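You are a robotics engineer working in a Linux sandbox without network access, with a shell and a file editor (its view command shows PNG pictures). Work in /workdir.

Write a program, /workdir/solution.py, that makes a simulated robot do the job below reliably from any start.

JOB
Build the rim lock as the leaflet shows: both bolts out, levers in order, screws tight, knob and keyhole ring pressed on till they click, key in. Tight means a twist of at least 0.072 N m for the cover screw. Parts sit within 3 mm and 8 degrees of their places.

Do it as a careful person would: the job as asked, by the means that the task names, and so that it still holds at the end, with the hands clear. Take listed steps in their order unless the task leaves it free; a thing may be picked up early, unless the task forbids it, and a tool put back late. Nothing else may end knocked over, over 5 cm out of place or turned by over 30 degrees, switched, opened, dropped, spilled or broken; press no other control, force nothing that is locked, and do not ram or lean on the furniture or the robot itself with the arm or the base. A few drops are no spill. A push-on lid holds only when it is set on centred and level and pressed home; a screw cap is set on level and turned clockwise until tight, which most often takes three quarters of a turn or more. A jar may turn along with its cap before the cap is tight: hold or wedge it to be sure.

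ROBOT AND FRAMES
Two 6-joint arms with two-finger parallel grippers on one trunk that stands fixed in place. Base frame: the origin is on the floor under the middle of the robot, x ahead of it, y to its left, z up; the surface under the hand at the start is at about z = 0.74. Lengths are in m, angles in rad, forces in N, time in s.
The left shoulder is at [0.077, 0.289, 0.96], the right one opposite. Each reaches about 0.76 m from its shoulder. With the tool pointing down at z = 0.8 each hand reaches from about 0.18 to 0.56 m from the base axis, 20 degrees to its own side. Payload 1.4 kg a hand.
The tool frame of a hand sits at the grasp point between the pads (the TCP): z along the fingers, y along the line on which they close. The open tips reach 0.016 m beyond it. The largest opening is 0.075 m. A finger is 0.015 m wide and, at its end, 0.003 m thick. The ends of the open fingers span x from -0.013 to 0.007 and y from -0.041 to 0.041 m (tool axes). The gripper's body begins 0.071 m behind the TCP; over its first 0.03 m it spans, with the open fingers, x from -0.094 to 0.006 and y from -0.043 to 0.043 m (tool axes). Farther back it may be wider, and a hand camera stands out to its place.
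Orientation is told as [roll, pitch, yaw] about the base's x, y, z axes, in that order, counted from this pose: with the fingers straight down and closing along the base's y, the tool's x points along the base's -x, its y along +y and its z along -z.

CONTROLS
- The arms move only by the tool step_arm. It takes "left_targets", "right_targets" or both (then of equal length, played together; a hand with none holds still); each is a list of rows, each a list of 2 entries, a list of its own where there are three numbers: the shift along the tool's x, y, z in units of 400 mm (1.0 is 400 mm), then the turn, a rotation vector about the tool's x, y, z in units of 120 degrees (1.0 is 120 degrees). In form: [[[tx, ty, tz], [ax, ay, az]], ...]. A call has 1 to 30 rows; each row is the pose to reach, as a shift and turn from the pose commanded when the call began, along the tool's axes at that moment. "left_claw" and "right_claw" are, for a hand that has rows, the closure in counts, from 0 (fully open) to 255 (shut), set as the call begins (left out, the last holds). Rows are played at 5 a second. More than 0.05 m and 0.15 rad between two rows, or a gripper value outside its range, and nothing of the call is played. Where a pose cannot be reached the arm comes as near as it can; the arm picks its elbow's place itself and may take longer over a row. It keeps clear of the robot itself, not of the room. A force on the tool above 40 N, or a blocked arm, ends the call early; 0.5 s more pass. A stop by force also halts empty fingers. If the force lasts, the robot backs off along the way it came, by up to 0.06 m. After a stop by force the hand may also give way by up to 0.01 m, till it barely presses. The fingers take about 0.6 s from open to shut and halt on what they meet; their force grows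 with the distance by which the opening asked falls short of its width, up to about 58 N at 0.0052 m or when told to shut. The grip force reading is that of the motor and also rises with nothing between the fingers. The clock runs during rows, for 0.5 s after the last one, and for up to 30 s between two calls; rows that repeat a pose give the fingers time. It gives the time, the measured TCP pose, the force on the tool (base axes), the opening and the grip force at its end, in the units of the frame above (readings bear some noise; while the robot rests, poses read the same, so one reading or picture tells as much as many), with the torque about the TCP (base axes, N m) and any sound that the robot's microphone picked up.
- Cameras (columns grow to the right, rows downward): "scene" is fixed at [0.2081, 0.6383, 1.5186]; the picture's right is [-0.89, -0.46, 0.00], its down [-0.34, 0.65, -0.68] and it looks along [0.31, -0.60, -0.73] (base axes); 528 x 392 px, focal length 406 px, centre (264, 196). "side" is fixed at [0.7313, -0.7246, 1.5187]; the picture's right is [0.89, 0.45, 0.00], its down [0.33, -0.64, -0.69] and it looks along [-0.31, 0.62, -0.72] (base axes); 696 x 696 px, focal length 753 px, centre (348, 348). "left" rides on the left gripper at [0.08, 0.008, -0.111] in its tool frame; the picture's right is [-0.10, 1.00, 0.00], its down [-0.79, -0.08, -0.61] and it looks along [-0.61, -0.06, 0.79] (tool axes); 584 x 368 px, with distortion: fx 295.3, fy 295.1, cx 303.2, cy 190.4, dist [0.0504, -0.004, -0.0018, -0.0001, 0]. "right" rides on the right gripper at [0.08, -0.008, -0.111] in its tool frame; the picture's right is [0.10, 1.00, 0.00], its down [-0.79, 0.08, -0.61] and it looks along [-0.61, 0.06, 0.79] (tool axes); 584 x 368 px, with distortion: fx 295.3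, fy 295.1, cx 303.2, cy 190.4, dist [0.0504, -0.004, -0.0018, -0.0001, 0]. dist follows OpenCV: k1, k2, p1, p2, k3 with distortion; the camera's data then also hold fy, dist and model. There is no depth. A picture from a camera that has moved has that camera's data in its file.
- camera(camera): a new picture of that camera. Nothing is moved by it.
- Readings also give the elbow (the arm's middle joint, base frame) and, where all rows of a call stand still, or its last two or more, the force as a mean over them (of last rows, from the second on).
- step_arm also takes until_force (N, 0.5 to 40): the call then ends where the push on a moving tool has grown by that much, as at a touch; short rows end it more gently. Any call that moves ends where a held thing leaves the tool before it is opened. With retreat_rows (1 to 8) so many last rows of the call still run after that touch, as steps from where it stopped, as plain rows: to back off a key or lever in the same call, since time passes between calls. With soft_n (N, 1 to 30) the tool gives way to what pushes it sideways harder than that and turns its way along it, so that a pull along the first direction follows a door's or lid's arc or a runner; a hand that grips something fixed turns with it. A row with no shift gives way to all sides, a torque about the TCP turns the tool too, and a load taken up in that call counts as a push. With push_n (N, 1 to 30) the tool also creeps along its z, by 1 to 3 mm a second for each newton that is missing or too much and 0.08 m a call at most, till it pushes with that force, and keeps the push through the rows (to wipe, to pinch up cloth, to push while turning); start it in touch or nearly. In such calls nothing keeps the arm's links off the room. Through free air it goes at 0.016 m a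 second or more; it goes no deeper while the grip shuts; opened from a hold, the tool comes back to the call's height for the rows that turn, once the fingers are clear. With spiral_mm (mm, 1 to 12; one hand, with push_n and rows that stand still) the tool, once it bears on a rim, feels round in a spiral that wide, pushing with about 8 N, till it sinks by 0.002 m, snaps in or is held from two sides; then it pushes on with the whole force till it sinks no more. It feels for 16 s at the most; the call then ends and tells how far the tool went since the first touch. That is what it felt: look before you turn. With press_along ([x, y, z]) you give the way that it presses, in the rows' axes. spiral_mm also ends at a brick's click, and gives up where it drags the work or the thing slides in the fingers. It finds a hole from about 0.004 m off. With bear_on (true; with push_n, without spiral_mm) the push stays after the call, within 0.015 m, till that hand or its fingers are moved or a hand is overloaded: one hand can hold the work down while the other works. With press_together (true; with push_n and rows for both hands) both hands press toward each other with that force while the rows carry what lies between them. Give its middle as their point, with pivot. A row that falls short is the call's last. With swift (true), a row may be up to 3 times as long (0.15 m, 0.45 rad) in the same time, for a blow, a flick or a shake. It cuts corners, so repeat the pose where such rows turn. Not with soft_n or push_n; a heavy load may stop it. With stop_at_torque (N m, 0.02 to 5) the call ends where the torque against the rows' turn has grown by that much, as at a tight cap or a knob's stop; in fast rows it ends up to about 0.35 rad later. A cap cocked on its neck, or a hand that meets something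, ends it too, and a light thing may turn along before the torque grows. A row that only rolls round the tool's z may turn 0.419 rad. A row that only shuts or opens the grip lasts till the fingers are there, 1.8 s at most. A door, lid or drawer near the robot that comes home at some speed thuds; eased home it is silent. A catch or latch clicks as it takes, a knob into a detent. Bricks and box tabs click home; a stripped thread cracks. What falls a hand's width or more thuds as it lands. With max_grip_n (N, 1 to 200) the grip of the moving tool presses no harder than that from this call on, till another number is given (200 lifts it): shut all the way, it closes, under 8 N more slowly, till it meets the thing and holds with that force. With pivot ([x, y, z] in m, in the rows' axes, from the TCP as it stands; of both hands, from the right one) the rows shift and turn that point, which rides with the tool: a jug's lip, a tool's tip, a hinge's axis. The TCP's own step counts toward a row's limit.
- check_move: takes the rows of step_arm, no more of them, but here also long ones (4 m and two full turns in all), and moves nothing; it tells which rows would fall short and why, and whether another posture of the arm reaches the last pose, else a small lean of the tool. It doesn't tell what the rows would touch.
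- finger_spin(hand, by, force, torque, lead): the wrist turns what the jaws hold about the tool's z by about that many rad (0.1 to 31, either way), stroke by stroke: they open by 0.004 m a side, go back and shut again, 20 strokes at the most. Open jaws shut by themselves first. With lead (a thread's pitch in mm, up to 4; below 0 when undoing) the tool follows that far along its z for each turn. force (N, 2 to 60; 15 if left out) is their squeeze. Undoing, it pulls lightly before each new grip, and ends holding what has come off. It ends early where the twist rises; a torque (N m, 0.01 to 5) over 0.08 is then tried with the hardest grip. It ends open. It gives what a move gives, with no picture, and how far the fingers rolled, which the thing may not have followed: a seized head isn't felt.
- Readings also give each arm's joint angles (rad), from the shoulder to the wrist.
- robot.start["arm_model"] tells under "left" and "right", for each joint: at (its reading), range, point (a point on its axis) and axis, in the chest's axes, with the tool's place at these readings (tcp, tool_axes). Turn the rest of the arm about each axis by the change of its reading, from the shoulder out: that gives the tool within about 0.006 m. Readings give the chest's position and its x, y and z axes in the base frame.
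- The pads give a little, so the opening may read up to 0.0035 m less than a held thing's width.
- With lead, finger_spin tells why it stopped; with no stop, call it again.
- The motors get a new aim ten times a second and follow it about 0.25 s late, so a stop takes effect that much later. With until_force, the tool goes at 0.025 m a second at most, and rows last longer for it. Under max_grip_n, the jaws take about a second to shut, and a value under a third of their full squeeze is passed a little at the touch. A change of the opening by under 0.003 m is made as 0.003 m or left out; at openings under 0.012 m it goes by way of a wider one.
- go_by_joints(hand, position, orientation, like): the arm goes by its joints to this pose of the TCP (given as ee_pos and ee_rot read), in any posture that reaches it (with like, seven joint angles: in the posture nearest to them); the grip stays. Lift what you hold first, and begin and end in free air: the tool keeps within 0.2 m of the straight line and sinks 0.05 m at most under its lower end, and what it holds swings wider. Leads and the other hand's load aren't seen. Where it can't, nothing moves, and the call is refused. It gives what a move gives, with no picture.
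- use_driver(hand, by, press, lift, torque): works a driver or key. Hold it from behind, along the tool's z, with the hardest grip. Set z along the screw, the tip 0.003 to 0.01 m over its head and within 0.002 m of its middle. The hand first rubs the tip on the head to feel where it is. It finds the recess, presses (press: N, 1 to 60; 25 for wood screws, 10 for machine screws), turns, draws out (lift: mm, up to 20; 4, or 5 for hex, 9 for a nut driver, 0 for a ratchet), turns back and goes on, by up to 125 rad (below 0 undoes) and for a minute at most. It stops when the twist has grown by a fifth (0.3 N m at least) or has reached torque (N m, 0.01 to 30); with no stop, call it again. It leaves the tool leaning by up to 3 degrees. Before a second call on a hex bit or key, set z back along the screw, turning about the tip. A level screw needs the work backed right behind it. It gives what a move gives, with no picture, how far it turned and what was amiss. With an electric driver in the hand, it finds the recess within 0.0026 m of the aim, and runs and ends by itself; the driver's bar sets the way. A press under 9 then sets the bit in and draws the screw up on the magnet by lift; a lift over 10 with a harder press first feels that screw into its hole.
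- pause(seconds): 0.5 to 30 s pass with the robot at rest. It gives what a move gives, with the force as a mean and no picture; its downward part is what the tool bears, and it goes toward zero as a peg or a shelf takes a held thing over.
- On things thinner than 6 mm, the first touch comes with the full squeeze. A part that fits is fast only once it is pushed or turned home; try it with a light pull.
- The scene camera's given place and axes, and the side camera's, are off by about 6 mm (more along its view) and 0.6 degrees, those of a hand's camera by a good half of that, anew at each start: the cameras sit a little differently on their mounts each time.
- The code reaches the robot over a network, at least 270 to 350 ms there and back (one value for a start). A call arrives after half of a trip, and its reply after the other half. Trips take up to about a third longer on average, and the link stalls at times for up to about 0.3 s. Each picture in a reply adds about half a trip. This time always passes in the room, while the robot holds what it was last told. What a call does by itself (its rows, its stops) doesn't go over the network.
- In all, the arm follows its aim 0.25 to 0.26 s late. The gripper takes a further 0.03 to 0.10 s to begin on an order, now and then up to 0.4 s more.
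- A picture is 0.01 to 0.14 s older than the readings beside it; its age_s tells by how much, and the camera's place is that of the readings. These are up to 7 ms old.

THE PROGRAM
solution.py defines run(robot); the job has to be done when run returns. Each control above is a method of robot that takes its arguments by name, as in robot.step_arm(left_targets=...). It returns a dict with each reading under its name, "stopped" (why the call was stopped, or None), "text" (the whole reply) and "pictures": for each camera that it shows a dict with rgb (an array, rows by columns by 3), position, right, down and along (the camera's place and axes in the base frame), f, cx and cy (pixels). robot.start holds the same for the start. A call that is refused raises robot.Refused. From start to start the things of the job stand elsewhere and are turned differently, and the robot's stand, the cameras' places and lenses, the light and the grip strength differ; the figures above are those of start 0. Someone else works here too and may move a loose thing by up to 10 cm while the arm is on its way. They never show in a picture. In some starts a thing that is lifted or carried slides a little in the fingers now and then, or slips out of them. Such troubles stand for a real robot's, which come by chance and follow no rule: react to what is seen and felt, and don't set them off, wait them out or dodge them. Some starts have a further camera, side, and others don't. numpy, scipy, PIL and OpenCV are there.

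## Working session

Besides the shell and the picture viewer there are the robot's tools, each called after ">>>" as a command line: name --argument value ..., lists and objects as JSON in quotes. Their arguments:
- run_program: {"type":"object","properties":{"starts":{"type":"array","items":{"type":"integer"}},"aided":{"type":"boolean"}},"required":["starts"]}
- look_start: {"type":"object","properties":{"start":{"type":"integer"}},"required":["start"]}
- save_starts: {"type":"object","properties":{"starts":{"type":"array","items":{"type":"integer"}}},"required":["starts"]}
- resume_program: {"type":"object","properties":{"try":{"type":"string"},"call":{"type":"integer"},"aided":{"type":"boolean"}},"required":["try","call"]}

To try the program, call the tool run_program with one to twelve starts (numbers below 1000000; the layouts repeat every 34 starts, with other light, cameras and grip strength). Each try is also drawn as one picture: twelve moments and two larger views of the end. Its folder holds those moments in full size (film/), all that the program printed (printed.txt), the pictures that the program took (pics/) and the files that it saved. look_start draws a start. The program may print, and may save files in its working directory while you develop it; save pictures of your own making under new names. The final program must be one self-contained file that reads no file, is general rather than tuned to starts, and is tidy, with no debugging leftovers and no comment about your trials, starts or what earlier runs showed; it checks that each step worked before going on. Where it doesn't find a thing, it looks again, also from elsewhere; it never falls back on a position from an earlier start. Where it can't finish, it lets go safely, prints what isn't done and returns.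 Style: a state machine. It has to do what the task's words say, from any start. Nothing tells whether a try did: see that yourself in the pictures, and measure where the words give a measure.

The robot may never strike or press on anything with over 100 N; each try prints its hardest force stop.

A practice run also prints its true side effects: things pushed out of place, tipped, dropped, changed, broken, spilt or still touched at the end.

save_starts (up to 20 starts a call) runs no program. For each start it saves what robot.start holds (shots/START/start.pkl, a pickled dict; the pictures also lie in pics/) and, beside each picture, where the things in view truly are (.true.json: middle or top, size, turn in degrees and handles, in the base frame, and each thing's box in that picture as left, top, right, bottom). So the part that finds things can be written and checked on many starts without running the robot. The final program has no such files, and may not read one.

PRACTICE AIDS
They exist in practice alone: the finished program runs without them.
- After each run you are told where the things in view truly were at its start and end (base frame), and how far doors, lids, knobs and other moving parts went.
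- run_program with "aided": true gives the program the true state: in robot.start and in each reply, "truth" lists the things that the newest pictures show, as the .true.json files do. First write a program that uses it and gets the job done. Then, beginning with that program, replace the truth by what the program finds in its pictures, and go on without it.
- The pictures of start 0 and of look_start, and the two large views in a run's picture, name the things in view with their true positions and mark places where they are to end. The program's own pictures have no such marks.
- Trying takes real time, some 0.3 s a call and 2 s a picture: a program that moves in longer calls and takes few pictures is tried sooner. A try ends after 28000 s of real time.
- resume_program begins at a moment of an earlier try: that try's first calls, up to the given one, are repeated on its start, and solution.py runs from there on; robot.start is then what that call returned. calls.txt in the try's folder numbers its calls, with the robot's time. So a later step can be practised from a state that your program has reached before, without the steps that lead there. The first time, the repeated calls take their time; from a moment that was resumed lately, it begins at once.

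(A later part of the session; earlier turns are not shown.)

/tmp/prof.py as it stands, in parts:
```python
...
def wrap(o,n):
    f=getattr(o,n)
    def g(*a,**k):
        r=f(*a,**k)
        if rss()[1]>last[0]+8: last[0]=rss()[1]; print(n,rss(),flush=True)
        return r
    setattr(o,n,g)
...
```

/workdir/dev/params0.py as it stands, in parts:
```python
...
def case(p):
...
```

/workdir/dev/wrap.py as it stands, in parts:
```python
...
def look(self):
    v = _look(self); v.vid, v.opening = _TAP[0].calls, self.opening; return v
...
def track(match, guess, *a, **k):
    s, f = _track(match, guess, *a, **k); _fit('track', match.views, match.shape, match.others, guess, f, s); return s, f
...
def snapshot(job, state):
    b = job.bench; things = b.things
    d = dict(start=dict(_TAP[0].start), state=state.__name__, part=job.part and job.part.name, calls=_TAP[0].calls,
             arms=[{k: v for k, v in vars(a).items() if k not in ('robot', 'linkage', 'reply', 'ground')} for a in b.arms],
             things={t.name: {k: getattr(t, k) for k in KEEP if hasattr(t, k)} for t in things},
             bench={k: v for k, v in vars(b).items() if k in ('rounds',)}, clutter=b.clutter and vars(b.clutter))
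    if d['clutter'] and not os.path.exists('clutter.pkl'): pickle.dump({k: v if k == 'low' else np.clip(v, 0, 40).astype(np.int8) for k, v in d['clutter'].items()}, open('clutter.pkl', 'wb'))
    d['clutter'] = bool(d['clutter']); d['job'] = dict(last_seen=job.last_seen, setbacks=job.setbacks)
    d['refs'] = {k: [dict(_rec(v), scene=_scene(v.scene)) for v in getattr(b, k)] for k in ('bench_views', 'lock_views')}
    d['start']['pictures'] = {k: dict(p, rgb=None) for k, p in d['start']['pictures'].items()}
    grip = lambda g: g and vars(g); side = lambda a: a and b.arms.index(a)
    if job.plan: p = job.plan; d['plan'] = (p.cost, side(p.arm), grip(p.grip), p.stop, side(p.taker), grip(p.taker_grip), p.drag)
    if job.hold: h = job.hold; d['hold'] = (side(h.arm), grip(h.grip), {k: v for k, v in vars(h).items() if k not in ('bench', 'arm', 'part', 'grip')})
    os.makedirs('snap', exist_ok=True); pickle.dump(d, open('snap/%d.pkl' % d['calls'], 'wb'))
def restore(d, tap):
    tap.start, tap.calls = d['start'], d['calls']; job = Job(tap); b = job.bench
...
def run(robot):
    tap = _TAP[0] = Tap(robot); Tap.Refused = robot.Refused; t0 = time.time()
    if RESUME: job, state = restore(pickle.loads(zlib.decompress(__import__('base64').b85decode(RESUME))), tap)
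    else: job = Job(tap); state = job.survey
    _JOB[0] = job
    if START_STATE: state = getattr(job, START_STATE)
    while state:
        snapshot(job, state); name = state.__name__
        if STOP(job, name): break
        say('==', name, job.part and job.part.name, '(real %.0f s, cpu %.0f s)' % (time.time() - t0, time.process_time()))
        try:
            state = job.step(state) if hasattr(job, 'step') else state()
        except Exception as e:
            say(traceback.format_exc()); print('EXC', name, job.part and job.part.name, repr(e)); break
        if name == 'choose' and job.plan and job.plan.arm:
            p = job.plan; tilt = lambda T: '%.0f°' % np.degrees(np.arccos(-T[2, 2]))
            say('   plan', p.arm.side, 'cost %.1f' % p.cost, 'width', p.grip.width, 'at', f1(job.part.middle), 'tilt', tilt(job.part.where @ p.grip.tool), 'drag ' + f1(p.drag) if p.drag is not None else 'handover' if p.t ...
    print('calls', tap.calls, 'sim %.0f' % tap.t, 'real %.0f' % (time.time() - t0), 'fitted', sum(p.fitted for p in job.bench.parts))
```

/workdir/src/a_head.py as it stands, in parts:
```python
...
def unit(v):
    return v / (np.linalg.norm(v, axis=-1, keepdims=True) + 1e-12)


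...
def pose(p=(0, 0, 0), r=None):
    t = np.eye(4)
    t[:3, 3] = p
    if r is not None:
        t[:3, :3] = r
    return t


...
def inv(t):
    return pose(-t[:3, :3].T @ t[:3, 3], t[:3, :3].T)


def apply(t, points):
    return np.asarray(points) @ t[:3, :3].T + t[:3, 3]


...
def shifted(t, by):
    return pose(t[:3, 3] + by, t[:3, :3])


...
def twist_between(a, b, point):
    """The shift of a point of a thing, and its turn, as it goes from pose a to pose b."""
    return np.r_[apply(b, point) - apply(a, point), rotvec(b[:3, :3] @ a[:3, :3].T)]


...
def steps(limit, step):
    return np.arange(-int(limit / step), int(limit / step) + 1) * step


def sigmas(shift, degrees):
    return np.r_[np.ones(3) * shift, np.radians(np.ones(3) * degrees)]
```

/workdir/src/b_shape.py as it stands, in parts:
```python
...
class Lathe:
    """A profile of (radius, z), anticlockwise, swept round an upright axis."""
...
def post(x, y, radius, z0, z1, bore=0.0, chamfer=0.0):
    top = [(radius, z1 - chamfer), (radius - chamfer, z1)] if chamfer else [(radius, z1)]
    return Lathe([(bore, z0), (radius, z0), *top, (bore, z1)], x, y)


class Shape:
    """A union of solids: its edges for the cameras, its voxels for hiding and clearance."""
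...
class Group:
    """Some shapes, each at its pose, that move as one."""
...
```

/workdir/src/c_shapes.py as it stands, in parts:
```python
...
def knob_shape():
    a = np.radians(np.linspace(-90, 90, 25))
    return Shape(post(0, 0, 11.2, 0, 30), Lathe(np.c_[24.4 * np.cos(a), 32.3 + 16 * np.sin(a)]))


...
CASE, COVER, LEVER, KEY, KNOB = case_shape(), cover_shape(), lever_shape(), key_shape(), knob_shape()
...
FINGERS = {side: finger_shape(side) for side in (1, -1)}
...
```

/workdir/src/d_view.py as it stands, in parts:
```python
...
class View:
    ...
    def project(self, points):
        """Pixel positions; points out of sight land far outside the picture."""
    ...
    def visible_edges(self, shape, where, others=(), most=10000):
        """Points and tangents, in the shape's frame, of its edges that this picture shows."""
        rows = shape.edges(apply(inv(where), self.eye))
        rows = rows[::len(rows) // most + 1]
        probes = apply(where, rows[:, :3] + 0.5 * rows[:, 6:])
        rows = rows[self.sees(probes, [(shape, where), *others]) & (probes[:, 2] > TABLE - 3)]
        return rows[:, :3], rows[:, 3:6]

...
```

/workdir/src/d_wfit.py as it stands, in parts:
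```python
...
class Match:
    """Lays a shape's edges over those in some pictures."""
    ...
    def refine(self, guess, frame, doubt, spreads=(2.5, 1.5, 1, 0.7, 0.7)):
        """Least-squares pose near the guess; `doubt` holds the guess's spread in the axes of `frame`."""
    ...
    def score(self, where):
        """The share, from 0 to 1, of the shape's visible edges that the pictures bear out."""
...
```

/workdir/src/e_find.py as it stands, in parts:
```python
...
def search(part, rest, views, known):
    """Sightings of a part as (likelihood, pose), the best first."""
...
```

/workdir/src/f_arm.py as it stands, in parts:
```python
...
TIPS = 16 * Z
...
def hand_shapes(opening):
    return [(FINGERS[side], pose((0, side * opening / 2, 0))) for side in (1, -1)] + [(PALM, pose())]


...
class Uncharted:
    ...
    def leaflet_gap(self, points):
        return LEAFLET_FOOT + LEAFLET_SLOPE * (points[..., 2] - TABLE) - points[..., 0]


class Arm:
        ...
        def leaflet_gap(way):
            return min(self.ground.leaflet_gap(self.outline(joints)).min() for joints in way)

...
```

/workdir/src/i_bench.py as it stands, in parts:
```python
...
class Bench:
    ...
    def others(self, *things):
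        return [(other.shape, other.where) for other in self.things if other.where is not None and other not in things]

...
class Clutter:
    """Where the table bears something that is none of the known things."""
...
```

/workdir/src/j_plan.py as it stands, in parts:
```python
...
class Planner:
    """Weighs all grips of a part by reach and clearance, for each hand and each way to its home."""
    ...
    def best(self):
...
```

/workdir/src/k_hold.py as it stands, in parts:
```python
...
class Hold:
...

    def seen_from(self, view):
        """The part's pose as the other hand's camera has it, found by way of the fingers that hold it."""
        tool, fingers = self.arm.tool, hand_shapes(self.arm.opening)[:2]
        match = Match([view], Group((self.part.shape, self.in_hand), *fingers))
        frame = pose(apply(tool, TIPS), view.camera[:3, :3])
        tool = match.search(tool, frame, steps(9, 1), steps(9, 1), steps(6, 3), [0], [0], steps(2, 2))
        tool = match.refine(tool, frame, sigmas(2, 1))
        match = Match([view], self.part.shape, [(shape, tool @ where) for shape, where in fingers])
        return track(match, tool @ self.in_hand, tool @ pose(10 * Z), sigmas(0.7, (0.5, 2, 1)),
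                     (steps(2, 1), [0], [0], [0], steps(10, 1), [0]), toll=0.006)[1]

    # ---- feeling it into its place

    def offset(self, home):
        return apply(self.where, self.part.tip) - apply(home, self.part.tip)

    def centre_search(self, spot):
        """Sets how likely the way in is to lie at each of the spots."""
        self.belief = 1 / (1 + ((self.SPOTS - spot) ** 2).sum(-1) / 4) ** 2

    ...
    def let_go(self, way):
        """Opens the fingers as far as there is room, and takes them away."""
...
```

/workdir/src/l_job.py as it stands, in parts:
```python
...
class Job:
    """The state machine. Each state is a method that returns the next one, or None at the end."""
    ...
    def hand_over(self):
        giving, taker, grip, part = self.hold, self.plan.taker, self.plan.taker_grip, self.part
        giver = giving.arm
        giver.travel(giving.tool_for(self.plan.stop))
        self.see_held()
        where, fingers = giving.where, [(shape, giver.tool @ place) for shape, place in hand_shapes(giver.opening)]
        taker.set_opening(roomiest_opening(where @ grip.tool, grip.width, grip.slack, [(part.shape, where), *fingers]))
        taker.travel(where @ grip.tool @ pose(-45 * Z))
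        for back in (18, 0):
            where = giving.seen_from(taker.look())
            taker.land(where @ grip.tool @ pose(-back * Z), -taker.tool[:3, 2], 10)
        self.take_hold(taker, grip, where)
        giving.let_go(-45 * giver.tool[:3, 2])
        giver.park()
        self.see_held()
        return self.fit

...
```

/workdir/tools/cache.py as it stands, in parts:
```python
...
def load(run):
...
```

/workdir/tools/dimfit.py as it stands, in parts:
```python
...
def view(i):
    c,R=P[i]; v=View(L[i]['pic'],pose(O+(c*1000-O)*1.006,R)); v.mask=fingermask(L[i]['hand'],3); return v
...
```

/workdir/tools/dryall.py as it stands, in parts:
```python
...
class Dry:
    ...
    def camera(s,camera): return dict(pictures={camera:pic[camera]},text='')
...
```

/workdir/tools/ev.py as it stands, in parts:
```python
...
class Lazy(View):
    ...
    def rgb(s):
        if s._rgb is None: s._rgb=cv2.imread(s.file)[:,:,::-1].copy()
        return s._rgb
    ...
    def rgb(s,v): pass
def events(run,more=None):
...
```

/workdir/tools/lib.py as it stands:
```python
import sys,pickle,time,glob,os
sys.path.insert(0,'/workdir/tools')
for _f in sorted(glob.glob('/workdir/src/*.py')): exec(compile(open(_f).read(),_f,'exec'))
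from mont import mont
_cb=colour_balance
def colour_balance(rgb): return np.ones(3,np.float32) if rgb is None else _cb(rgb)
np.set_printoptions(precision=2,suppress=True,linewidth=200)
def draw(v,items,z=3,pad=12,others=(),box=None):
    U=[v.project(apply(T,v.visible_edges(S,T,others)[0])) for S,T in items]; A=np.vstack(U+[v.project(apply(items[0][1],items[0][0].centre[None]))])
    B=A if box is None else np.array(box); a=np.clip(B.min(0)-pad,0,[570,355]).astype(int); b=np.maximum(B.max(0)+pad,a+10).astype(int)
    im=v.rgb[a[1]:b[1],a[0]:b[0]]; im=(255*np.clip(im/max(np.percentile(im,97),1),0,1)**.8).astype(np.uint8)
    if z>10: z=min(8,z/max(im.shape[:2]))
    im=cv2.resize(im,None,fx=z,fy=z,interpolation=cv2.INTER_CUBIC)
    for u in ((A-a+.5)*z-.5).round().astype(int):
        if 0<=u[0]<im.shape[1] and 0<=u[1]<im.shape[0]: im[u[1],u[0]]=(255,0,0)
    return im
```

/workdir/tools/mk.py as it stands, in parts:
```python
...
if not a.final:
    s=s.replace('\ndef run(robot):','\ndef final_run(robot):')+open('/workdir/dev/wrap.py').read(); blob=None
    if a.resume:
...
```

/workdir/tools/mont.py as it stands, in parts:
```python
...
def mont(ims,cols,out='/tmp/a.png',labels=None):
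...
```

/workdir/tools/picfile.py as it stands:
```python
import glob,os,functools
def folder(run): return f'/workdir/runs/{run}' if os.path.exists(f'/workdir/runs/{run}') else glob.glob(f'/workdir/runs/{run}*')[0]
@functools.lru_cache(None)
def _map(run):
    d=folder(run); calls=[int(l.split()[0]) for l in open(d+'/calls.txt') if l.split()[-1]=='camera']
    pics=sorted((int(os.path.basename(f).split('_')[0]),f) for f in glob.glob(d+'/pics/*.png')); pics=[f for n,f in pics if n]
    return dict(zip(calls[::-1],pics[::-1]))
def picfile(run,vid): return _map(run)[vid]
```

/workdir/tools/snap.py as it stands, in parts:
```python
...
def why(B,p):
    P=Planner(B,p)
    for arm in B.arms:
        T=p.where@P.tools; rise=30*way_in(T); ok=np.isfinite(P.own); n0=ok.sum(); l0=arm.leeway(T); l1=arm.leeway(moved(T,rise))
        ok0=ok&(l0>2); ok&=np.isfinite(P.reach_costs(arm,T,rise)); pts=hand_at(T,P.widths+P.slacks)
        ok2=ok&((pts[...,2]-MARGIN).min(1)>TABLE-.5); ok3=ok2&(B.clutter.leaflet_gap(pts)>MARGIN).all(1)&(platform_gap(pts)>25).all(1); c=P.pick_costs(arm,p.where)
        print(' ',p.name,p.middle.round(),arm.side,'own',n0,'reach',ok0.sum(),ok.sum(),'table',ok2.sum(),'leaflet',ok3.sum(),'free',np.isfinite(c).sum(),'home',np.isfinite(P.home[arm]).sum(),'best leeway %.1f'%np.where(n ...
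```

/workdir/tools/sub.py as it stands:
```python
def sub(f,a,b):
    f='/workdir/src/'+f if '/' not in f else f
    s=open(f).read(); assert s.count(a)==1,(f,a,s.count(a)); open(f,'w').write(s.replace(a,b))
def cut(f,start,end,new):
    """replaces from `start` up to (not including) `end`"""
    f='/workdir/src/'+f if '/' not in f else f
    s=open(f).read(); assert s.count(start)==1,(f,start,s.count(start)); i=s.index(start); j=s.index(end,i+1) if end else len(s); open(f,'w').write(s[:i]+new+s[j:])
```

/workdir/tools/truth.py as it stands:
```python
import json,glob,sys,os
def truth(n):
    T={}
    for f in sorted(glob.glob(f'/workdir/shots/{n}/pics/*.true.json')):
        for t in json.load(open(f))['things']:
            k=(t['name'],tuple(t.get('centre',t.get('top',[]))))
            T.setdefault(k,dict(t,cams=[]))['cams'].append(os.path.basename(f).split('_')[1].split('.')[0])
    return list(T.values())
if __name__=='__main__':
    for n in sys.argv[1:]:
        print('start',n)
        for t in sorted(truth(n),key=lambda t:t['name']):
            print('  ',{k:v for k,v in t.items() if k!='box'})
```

View /tmp/a.png

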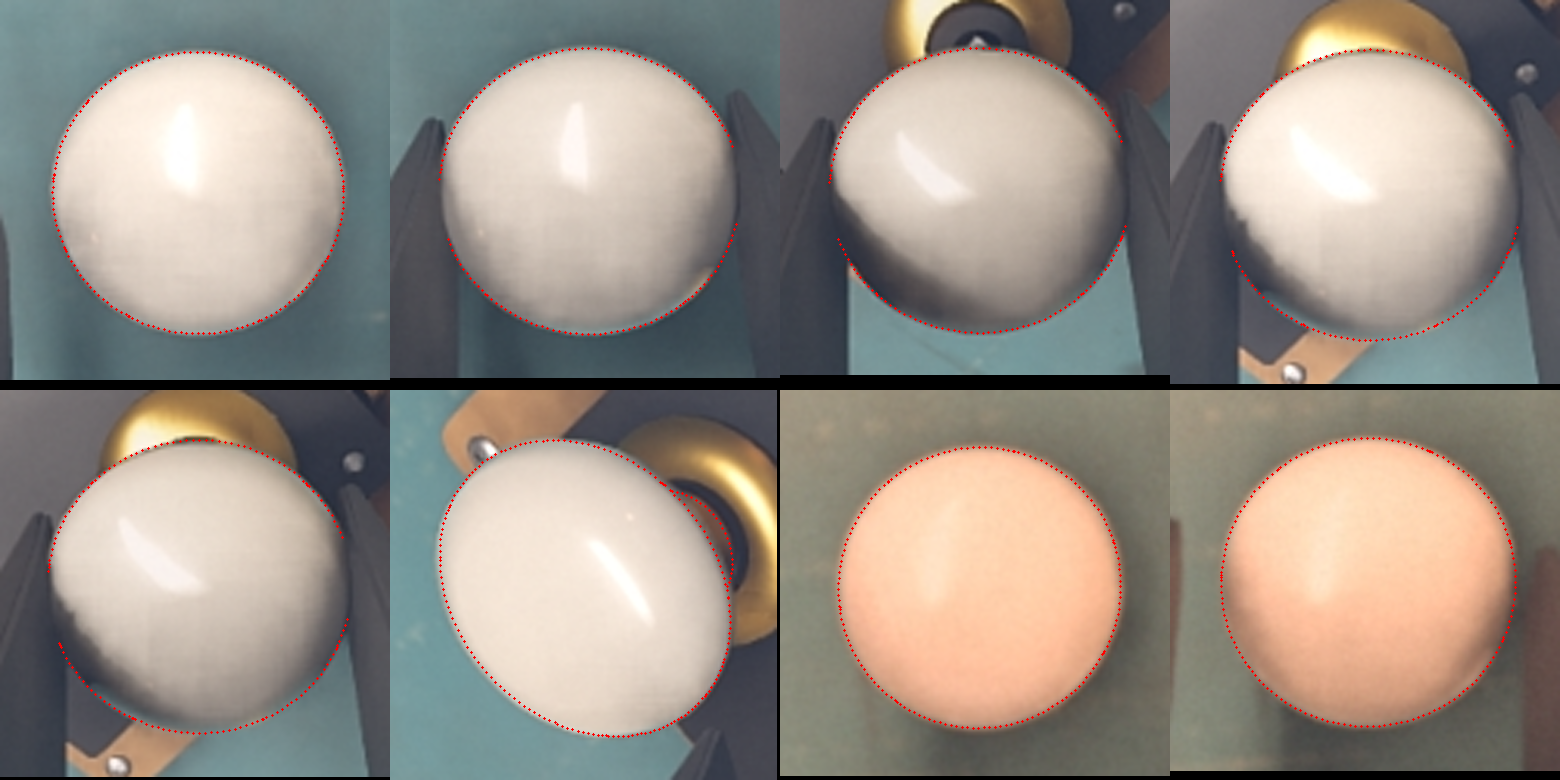

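```bash
cd /workdir && export OMP_NUM_THREADS=1 && python3 tools/truth.py 21 | grep knob; cat > /tmp/t.py <<'E'
import sys; sys.path.insert(0,'/workdir/tools')
from ev import *
FF=[]
for run in ('045_start131','044_start119','044_start131','039*'):
    try: V,F=events(run)
    except Exception: continue
    FF+=[f for f in F if f.name=='KNOB' and f.call not in (976,983,990,997,1140,1143,1102)]
a=np.radians(np.linspace(-90,90,25))
for r,b,c in ((24.4,16,32.3),(24.7,16,32.3),(24.7,16.5,32.3),(24.9,16,32.3),(24.9,16.5,32.3),(24.9,17,32),(24.8,16,32)):
    S=Shape(post(0, 0, 11.2, 0, 30), Lathe(np.c_[r * np.cos(a), c + b * np.sin(a)])); out=[]
    for f in FF:
        m=Match(f.views,S,f.others); fr=pose(apply(f.guess,(0,0,32)))
        w=m.refine(f.guess,fr,sigmas(2,5),(2.5,1.5,1,.7,.7)); t=twist_between(f.guess,w,(0,0,32)); e=f.views[0].eye-fr[:3,3]; s=unit(e)
        side=unit(np.cross(f.guess[:3,2],s))
        out.append((m.score(w),t[:3]@s/np.linalg.norm(e)*100,np.degrees(t[3:]@side),np.degrees(t[3:]@np.cross(side,f.guess[:3,2]))))
    print(r,b,c,np.mean(out,0).round(2),np.std(out,0).round(2))
E
timeout 500 python3 /tmp/t.py
```

```text
   {'name': 'brass knob rose', 'centre': [0.415, 0.157, 0.744], 'size': [0.046, 0.046, 0.008], 'yaw': 60.0, 'tilt': 0, 'foot_top_z': [0.74, 0.748], 'cams': ['left', 'right', 'scene', 'side']}
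   {'name': 'white china knob', 'centre': [0.749, 0.062, 0.764], 'size': [0.049, 0.049, 0.048], 'yaw': 71.0, 'tilt': 0, 'foot_top_z': [0.74, 0.788], 'cams': ['left', 'right', 'scene', 'side']}
24.4 16 32.3 [ 0.74  0.7   2.5  -0.48] [0.04 0.59 2.33 0.83]
24.7 16 32.3 [ 0.73 -0.1   1.73 -0.59] [0.05 0.86 2.47 1.11]
24.7 16.5 32.3 [ 0.73 -0.15  1.3  -0.63] [0.05 0.88 2.61 1.19]
24.9 16 32.3 [ 0.72 -0.68  1.31 -0.58] [0.06 1.03 2.56 1.28]
24.9 16.5 32.3 [ 0.72 -0.72  0.82 -0.59] [0.06 1.05 2.75 1.38]
24.9 17 32 [ 0.72 -0.62  0.37 -0.62] [0.06 1.05 2.87 1.55]
24.8 16 32 [ 0.72 -0.25  1.58 -0.57] [0.06 0.95 2.59 1.22]
```

```bash
cd /workdir && export OMP_NUM_THREADS=1 && python3 - <<'E'
import sys; sys.path.insert(0,'tools')
from sub import *
sub('c_shapes.py',"Lathe(np.c_[24.4 * np.cos(a), 32.3 + 16 * np.sin(a)])","Lathe(np.c_[24.6 * np.cos(a), 32.2 + 16.3 * np.sin(a)])")
E
cat > /tmp/t.py <<'E'
import sys; sys.path.insert(0,'/workdir/tools')
from ev import *
V,F=events('045_start131'); ims=[]
for vid in (1055,1059,1152,1155):
    f=next(f for f in F if f.views[0].vid==vid); v=f.views[0]
    fingers=[(FINGERS[s],w) for s,(_,w) in zip((1,-1),[e for e in pickle_others]) ] if 0 else None
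    g=V[1050 if vid<1100 else 1147]; op=g.opening; tool0=g.tool; fg=hand_shapes(op)[:2]
    kf=next(x for x in F if x.views[0].vid==g.vid); in_hand=inv(tool0)@kf.found
    for name,G in (('group',Group((KEY,in_hand),*fg)),('fingers',Group(*fg)),('group-off',Group((KEY,in_hand@pose((3,0,3))),*fg))):
        m=Match([v],G); frame=pose(apply(tool0,TIPS),v.camera[:3,:3])
        t=m.search(tool0,frame,steps(9,1),steps(9,1),steps(6,3),[0],[0],steps(2,2)); t=m.refine(t,frame,sigmas(2,1))
        d=twist_between(tool0,t,TIPS); print(vid,name,'%.2f'%m.score(t),(d[:3]@v.camera[:3,:3]).round(1),np.degrees(d[3:]@v.camera[:3,:3]).round(1))
        if name=='fingers':
            U=v.project(apply(t,v.visible_edges(G,t,[])[0])); a=np.clip(U.min(0)-15,0,1e3).astype(int); b=(U.max(0)+35).astype(int)
            im=v.rgb[a[1]:b[1],a[0]:b[0]]; z=700/max(im.shape[:2]); im=cv2.resize(im,None,fx=z,fy=z,interpolation=cv2.INTER_CUBIC)
            for u in ((U-a+.5)*z-.5).round().astype(int): cv2.circle(im,tuple(u),1,(255,0,0),-1)
            ims.append(im)
mont(ims,2)
E
rm -f /tmp/a.png; timeout 500 python3 /tmp/t.py
```

```text
1055 group 0.57 [-1.  -0.4  4.8] [-0.3 -1.1  0.1]
1055 fingers 0.56 [-0.6 -0.3  4.1] [-0.3 -0.6  0.3]
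1055 group-off 0.55 [-0.9 -0.3  4.6] [-0.2 -0.9  0.2]
1059 group 0.51 [-0.9  1.2  3. ] [-0.4 -1.2  0.4]
1059 fingers 0.47 [-0.1  0.2  5.6] [0.4 1.1 1.2]
1059 group-off 0.49 [-0.8  1.3  2.7] [-0.2 -0.8  0.5]
1152 group 0.52 [1.  0.1 5.1] [-0.1 -2.4 -1.4]
1152 fingers 0.55 [-0.1  0.3  4.7] [-1.6  0.5 -0.7]
1152 group-off 0.51 [0.8 0.6 4.3] [-1.  -2.3 -1.6]
1155 group 0.53 [ 0.2 -0.2  3.7] [-0.7 -2.7 -1.4]
1155 fingers 0.54 [-0.4 -0.2  4.5] [-1.4  0.4 -0.9]
1155 group-off 0.51 [0.1 0.2 3. ] [-2.  -2.8 -1.7]
```

View /tmp/a.png

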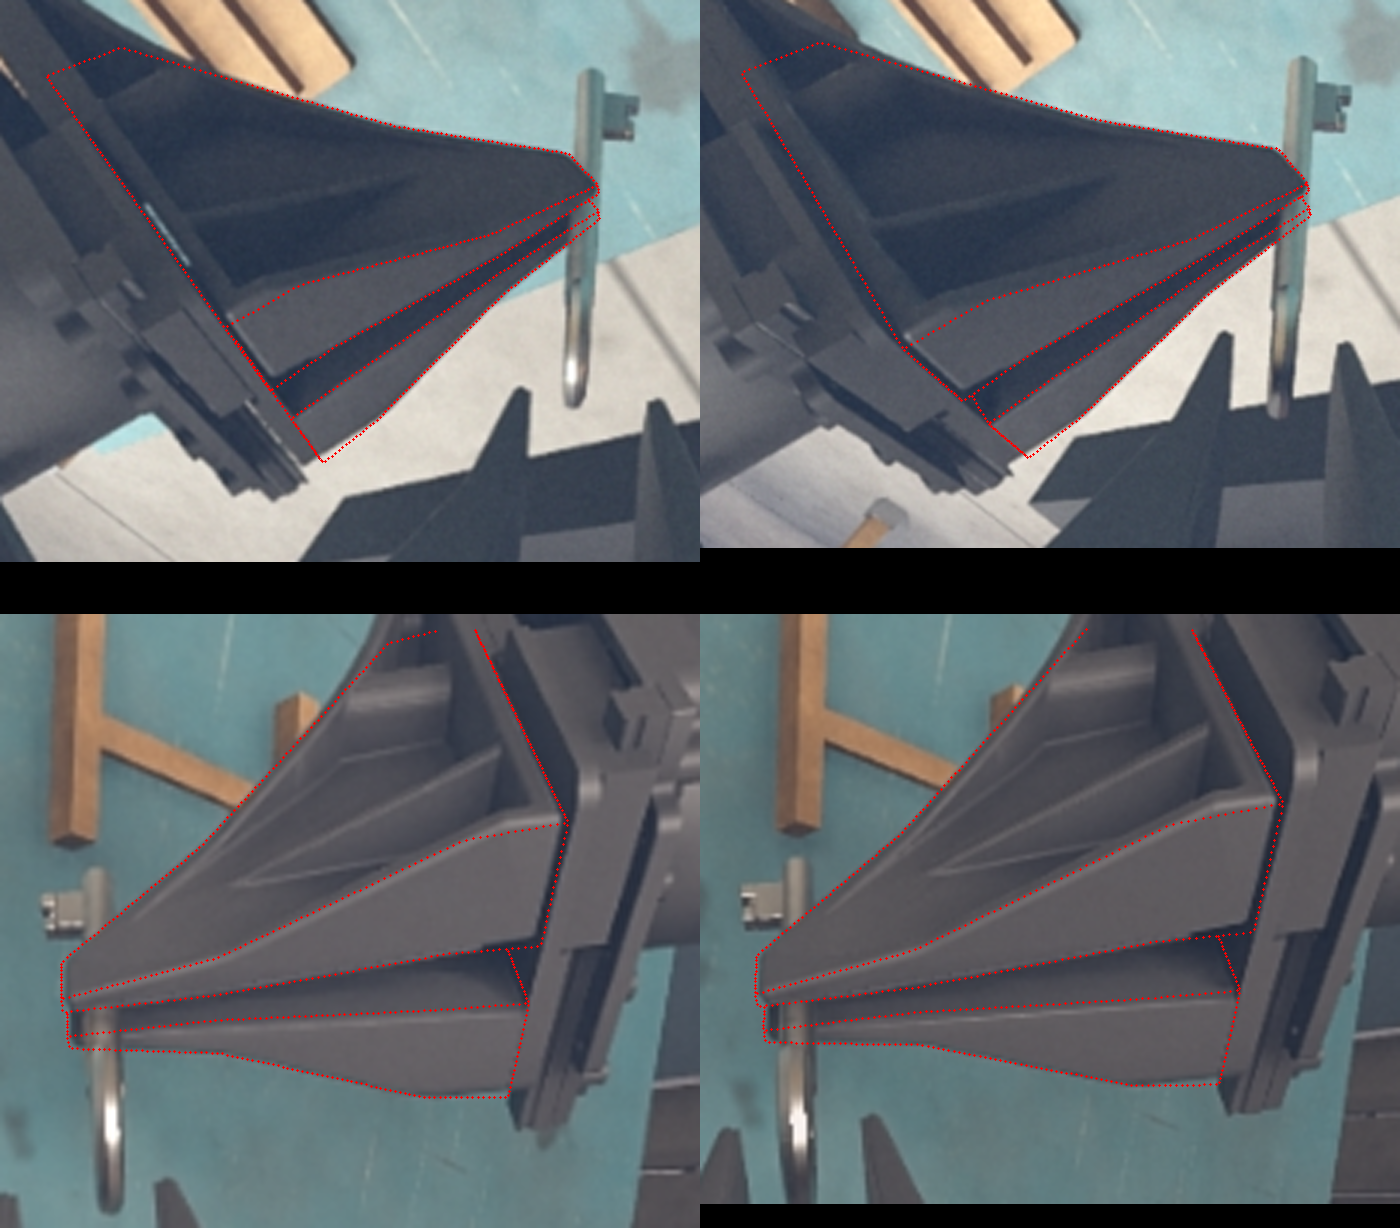

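```bash
cd /workdir && export OMP_NUM_THREADS=1 && python3 - <<'E'
import sys; sys.path.insert(0,'tools')
from sub import *
cut('k_hold.py','''    def seen_from(self, view):''','''    # ---- feeling it''','''    def seen_from(self, view):
        """Measures how the part sits in the fingers from the other hand's picture, and tells its pose in that picture."""
        guess, fingers = self.arm.tool, hand_shapes(self.arm.opening)[:2]
        match = Match([view], Group((self.part.shape, self.in_hand), *fingers))
        frame = pose(apply(guess, TIPS), view.camera[:3, :3])
        tool = match.search(guess, frame, steps(9, 1), steps(9, 1), steps(6, 3) + 3, [0], [0], steps(2, 2))
        tool = match.refine(tool, frame, sigmas(2, 1))
        sight = unit(apply(tool, TIPS) - view.eye)
        tool = shifted(tool, sight * (sight @ twist_between(tool, guess, TIPS)[:3]))    # the motors tell the distance better
        match = Match([view], self.part.shape, [(shape, tool @ where) for shape, where in fingers])
        _, where = track(match, tool @ self.in_hand, tool @ pose(10 * Z), sigmas((1, 0.5, 1), (0.5, 2, 1)),
                         (steps(4, 1), [0], steps(4, 1), [0], steps(10, 1), [0]), toll=0.006)
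        self.in_hand = self.seat = inv(tool) @ where
        return where

''')
sub('l_job.py','''        giving.let_go(-45 * giver.tool[:3, 2])
''','''        giving.let_go(-45 * giver.tool[:3, 2])
        self.hold.seen_from(giver.look())
''')
E
grep -n "def track" -A4 dev/wrap.py | head; cat dev/x8.py dev/x7.py | head -60
```

```text
70:def track(match, guess, *a, **k):
71-    s, f = _track(match, guess, *a, **k); _fit('track', match.views, match.shape, match.others, guess, f, s); return s, f
72-_ease = Arm.ease
73-def ease(self, target, *onward, **k):
74-    _ease(self, target, *onward, **k); say('      ease', 'onward' * bool(onward), tw(twist_between((target, *onward)[-1], self.tool, TIPS)))

def run(robot):
    tap = _TAP[0] = Tap(robot); Tap.Refused = robot.Refused
    job = _JOB[0] = Job(tap); rng = np.random.default_rng(0); data = []
    for arm in job.bench.arms: arm.park()
    A = np.array([8, 12, -11, 16, 12, 14]) / 1000
    fast = np.array([1, -.85, .7, -.55, .4, -.25, .1, 0]) * 1.3
    arm = job.bench.arms[1]; s = arm.sign
    p, tilt, roll = (500, s * 20, 850), 30, 0
    out = heading(np.array(p) - arm.linkage.base)
    T = pose(p, turn(Z, out) @ turn(Y, -tilt) @ HAND_DOWN @ turn(Z, roll))
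    arm.travel(T); q0 = arm.linkage.joints(arm.aim)
    def note(name): data.append((name, arm.aim, arm.linkage.joints(arm.aim), np.array(arm.reply['left_ee_pos']) * 1000, np.array(arm.reply['left_ee_rot']), np.array(arm.reply['left_joint angles']), arm.linkage.joints(arm.reading), arm.reply['left_wrist_force'], arm.reply['left_ft_torque']))
    for n in range(10):
        arm.try_play(list(arm.linkage.tool(q0 + np.r_[rng.normal(size=(1, 6)), fast[:, None] * np.ones(6)] * A))); note('same')
    for n in [*range(24), *range(24, 0, -1)]:
        arm.try_play([arm.linkage.tool(q0 + np.array([n / 1000, 0, 0, 0, 0, 0]))]); note('j1')
    for n in range(24):
        arm.try_play([shifted(arm.linkage.tool(q0), -n * Z)]); note('down')
    for n in range(6):
        arm.try_play([arm.aim]); note('still')
    arm.park()
    pickle.dump(data, open('fric.pkl', 'wb'))
# far parts first (picked and set down), then each part is dropped once on the way
_rng = np.random.default_rng(int(time.time() * 1000) % 100000); _dropped = set(); _far = []
_next, _jfit, _accept = Job.next_part, Job.fit, Job.accept
def next_part(self):
    b = self.bench
    if FAR and not _far:
        far = lambda p: min(np.linalg.norm((p.middle - a.linkage.base)[:2]) for a in b.arms) if p.where is not None else 0
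        p = max(b.parts, key=far); _far.append(p); say('FAR', p.name, far(p))
        if far(p) > 690: self.part = p; return self.examine
        _far.append(None)
    return _next(self)
def fit(self):
    part, hold = self.part, self.hold
    if len(_far) == 1:
        _far.append(None); self.put_back(); self.set_down(); self.plan, self.setbacks = None, 0; return self.next_part
    if part.name not in _dropped and DROP(part):
        _dropped.add(part.name); arm = hold.arm
        if Planner(self.bench, part).face_home(hold):
            off = np.r_[_rng.normal(size=2) * _rng.choice([15, 50, 90]), 0]
            for k in (1, .5, 0):
                tool = hold.tool_for(shifted(self.home, off * k + Z * (part.entry + _rng.uniform(30, 60))))
                if arm.leeway(tool) > 3 and tool[0, 3] > 270: break
            arm.travel(tool); say('FORCED DROP', part.name, f1(apply(hold.where, part.shape.centre))); arm.set_opening(min(arm.opening + 20, WIDEST)); raise Setback('forced drop')
    return _jfit(self)
Job.next_part, Job.fit = next_part, fit
FAR = True; DROP = lambda part: True
```

```bash
cd /workdir && export OMP_NUM_THREADS=1 && cat tools/snap.py | head -60; cat > /tmp/t.py <<'E'
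import sys; sys.path.insert(0,'/workdir/tools')
from finder import *
import snap
B=load('035_start21'); B.clutter=Clutter(B.views,B.others())
for a in B.arms: a.ground=B
p=B.named['knob']; print(p.middle)
for q in B.parts:
    if q.name not in('knob','key'): q.where=B.case.where@q.home
pl=Planner(B,p).best(); print(pl.cost,pl.arm and pl.arm.side,pl.drag,pl.stop)
snap.why(B,p)
print(B.clutter.leaflet_gap(np.array([[x,62,750] for x in range(700,830,10)])))
E
timeout 300 python3 /tmp/t.py
```

```text
from layouts import *
def load_snap(run,call):
    d=pickle.load(open(f'/workdir/runs/{run}/snap/{call}.pkl','rb')); r=R(); r.start=d['start']; job=Job(r); b=job.bench
    for a,v in zip(b.arms,d['arms']): vars(a).update(v)
    for t in b.things: vars(t).update(d["things"].get(t.name,{}))
    if d['clutter'] is True: d['clutter']=__import__('oldclutter').upgrade(pickle.load(open(f'/workdir/runs/{run}/clutter.pkl','rb')))
    if d['clutter']: b.clutter=Clutter.__new__(Clutter); vars(b.clutter).update(d['clutter'])
    for a in b.arms:
        if b.clutter: a.ground=b
    job.d=d; return job
def why(B,p):
    P=Planner(B,p)
    for arm in B.arms:
        T=p.where@P.tools; rise=30*way_in(T); ok=np.isfinite(P.own); n0=ok.sum(); l0=arm.leeway(T); l1=arm.leeway(moved(T,rise))
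        ok0=ok&(l0>2); ok&=np.isfinite(P.reach_costs(arm,T,rise)); pts=hand_at(T,P.widths+P.slacks)
        ok2=ok&((pts[...,2]-MARGIN).min(1)>TABLE-.5); ok3=ok2&(B.clutter.leaflet_gap(pts)>MARGIN).all(1)&(platform_gap(pts)>25).all(1); c=P.pick_costs(arm,p.where)
        print(' ',p.name,p.middle.round(),arm.side,'own',n0,'reach',ok0.sum(),ok.sum(),'table',ok2.sum(),'leaflet',ok3.sum(),'free',np.isfinite(c).sum(),'home',np.isfinite(P.home[arm]).sum(),'best leeway %.1f'%np.where(np.isfinite(P.own),l0,-9).max())
[754.92  58.95 764.33]
11.178512725543968 left None [[   0.19    0.98    0.    314.33]
 [  -0.98    0.19    0.   -303.52]
 [   0.      0.      1.    740.  ]
 [   0.      0.      0.      1.  ]]
  knob [755.  59. 764.] right own 8952 reach 0 0 table 0 leaflet 0 free 0 home 816 best leeway -57.3
  knob [755.  59. 764.] left own 8952 reach 81 81 table 6 leaflet 6 free 6 home 96 best leeway 11.9
[92.   91.06 90.06 90.   88.   78.   68.   58.   48.   38.   28.   18.    8.  ]
```

```bash
cd /workdir && export OMP_NUM_THREADS=1 && cat > dev/x10.py <<'E'

def screw_down(self):
    self.part.fast = True; return self.check
Job.screw_down = screw_down
_sv = Job.survey
def survey(self):
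    r = _sv(self)
    for p in self.bench.parts:
        if 'lever' in p.name or p.name in ('deadbolt', 'latch', 'spring'): p.fitted = True
    return r
Job.survey = survey
E
python3 - <<'E'
import sys; sys.path.insert(0,'tools')
from sub import *
sub('/workdir/dev/wrap.py',"""'(real %.0f s, cpu %.0f s)' % (time.time() - t0, time.process_time()))""","""'(real %.0f s, cpu %.0f s, %d MB)' % (time.time() - t0, time.process_time(), __import__('resource').getrusage(0).ru_maxrss // 1024))""")
sub('/workdir/dev/wrap.py',"""os.makedirs('snap', exist_ok=True); pickle.dump(d, open('snap/%d.pkl' % d['calls'], 'wb'))""","""os.makedirs('snap', exist_ok=True); pickle.dump(d, open('snap/%d.pkl' % d['calls'], 'wb'))
    if d['state'] == 'fasten': pickle.dump(d, open('snap/%d.fasten' % d['calls'], 'wb'))""")
E
python3 tools/mk.py --resume 040_start123 204 && timeout 570 python3 tools/dryall.py 040_start123; grep -E "SETBACK|Trace|Error" /tmp/dry/log.txt | head
python3 tools/mk.py --extra dev/x10.py --stop "_TAP[0].t>2600"
cat > /tmp/mon.sh <<'E'
for i in $(seq 1 150); do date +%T; free -m | sed -n 2p; ps -eo rss,pcpu,comm --sort=-rss | head -14 | awk '{printf "%s/%s/%s ",int($1/1024),$2,$3}'; echo; sleep 40; done
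E
nohup bash /tmp/mon.sh > /tmp/mon.txt 2>&1 &
```

```text
1700267
fit: the latch sits badly in the fingers
fit: the latch sits badly in the fingers
fit: the latch sits badly in the fingers
calls 1171 sim 1747 real 51 fitted 17
max RSS MB 280
 459  461.7 SETBACK fit latch Setback('the latch sits badly in the fingers')
 485  491.9 SETBACK fit latch Setback('the latch sits badly in the fingers')
 511  522.5 SETBACK fit latch Setback('the latch sits badly in the fingers')
151171
```

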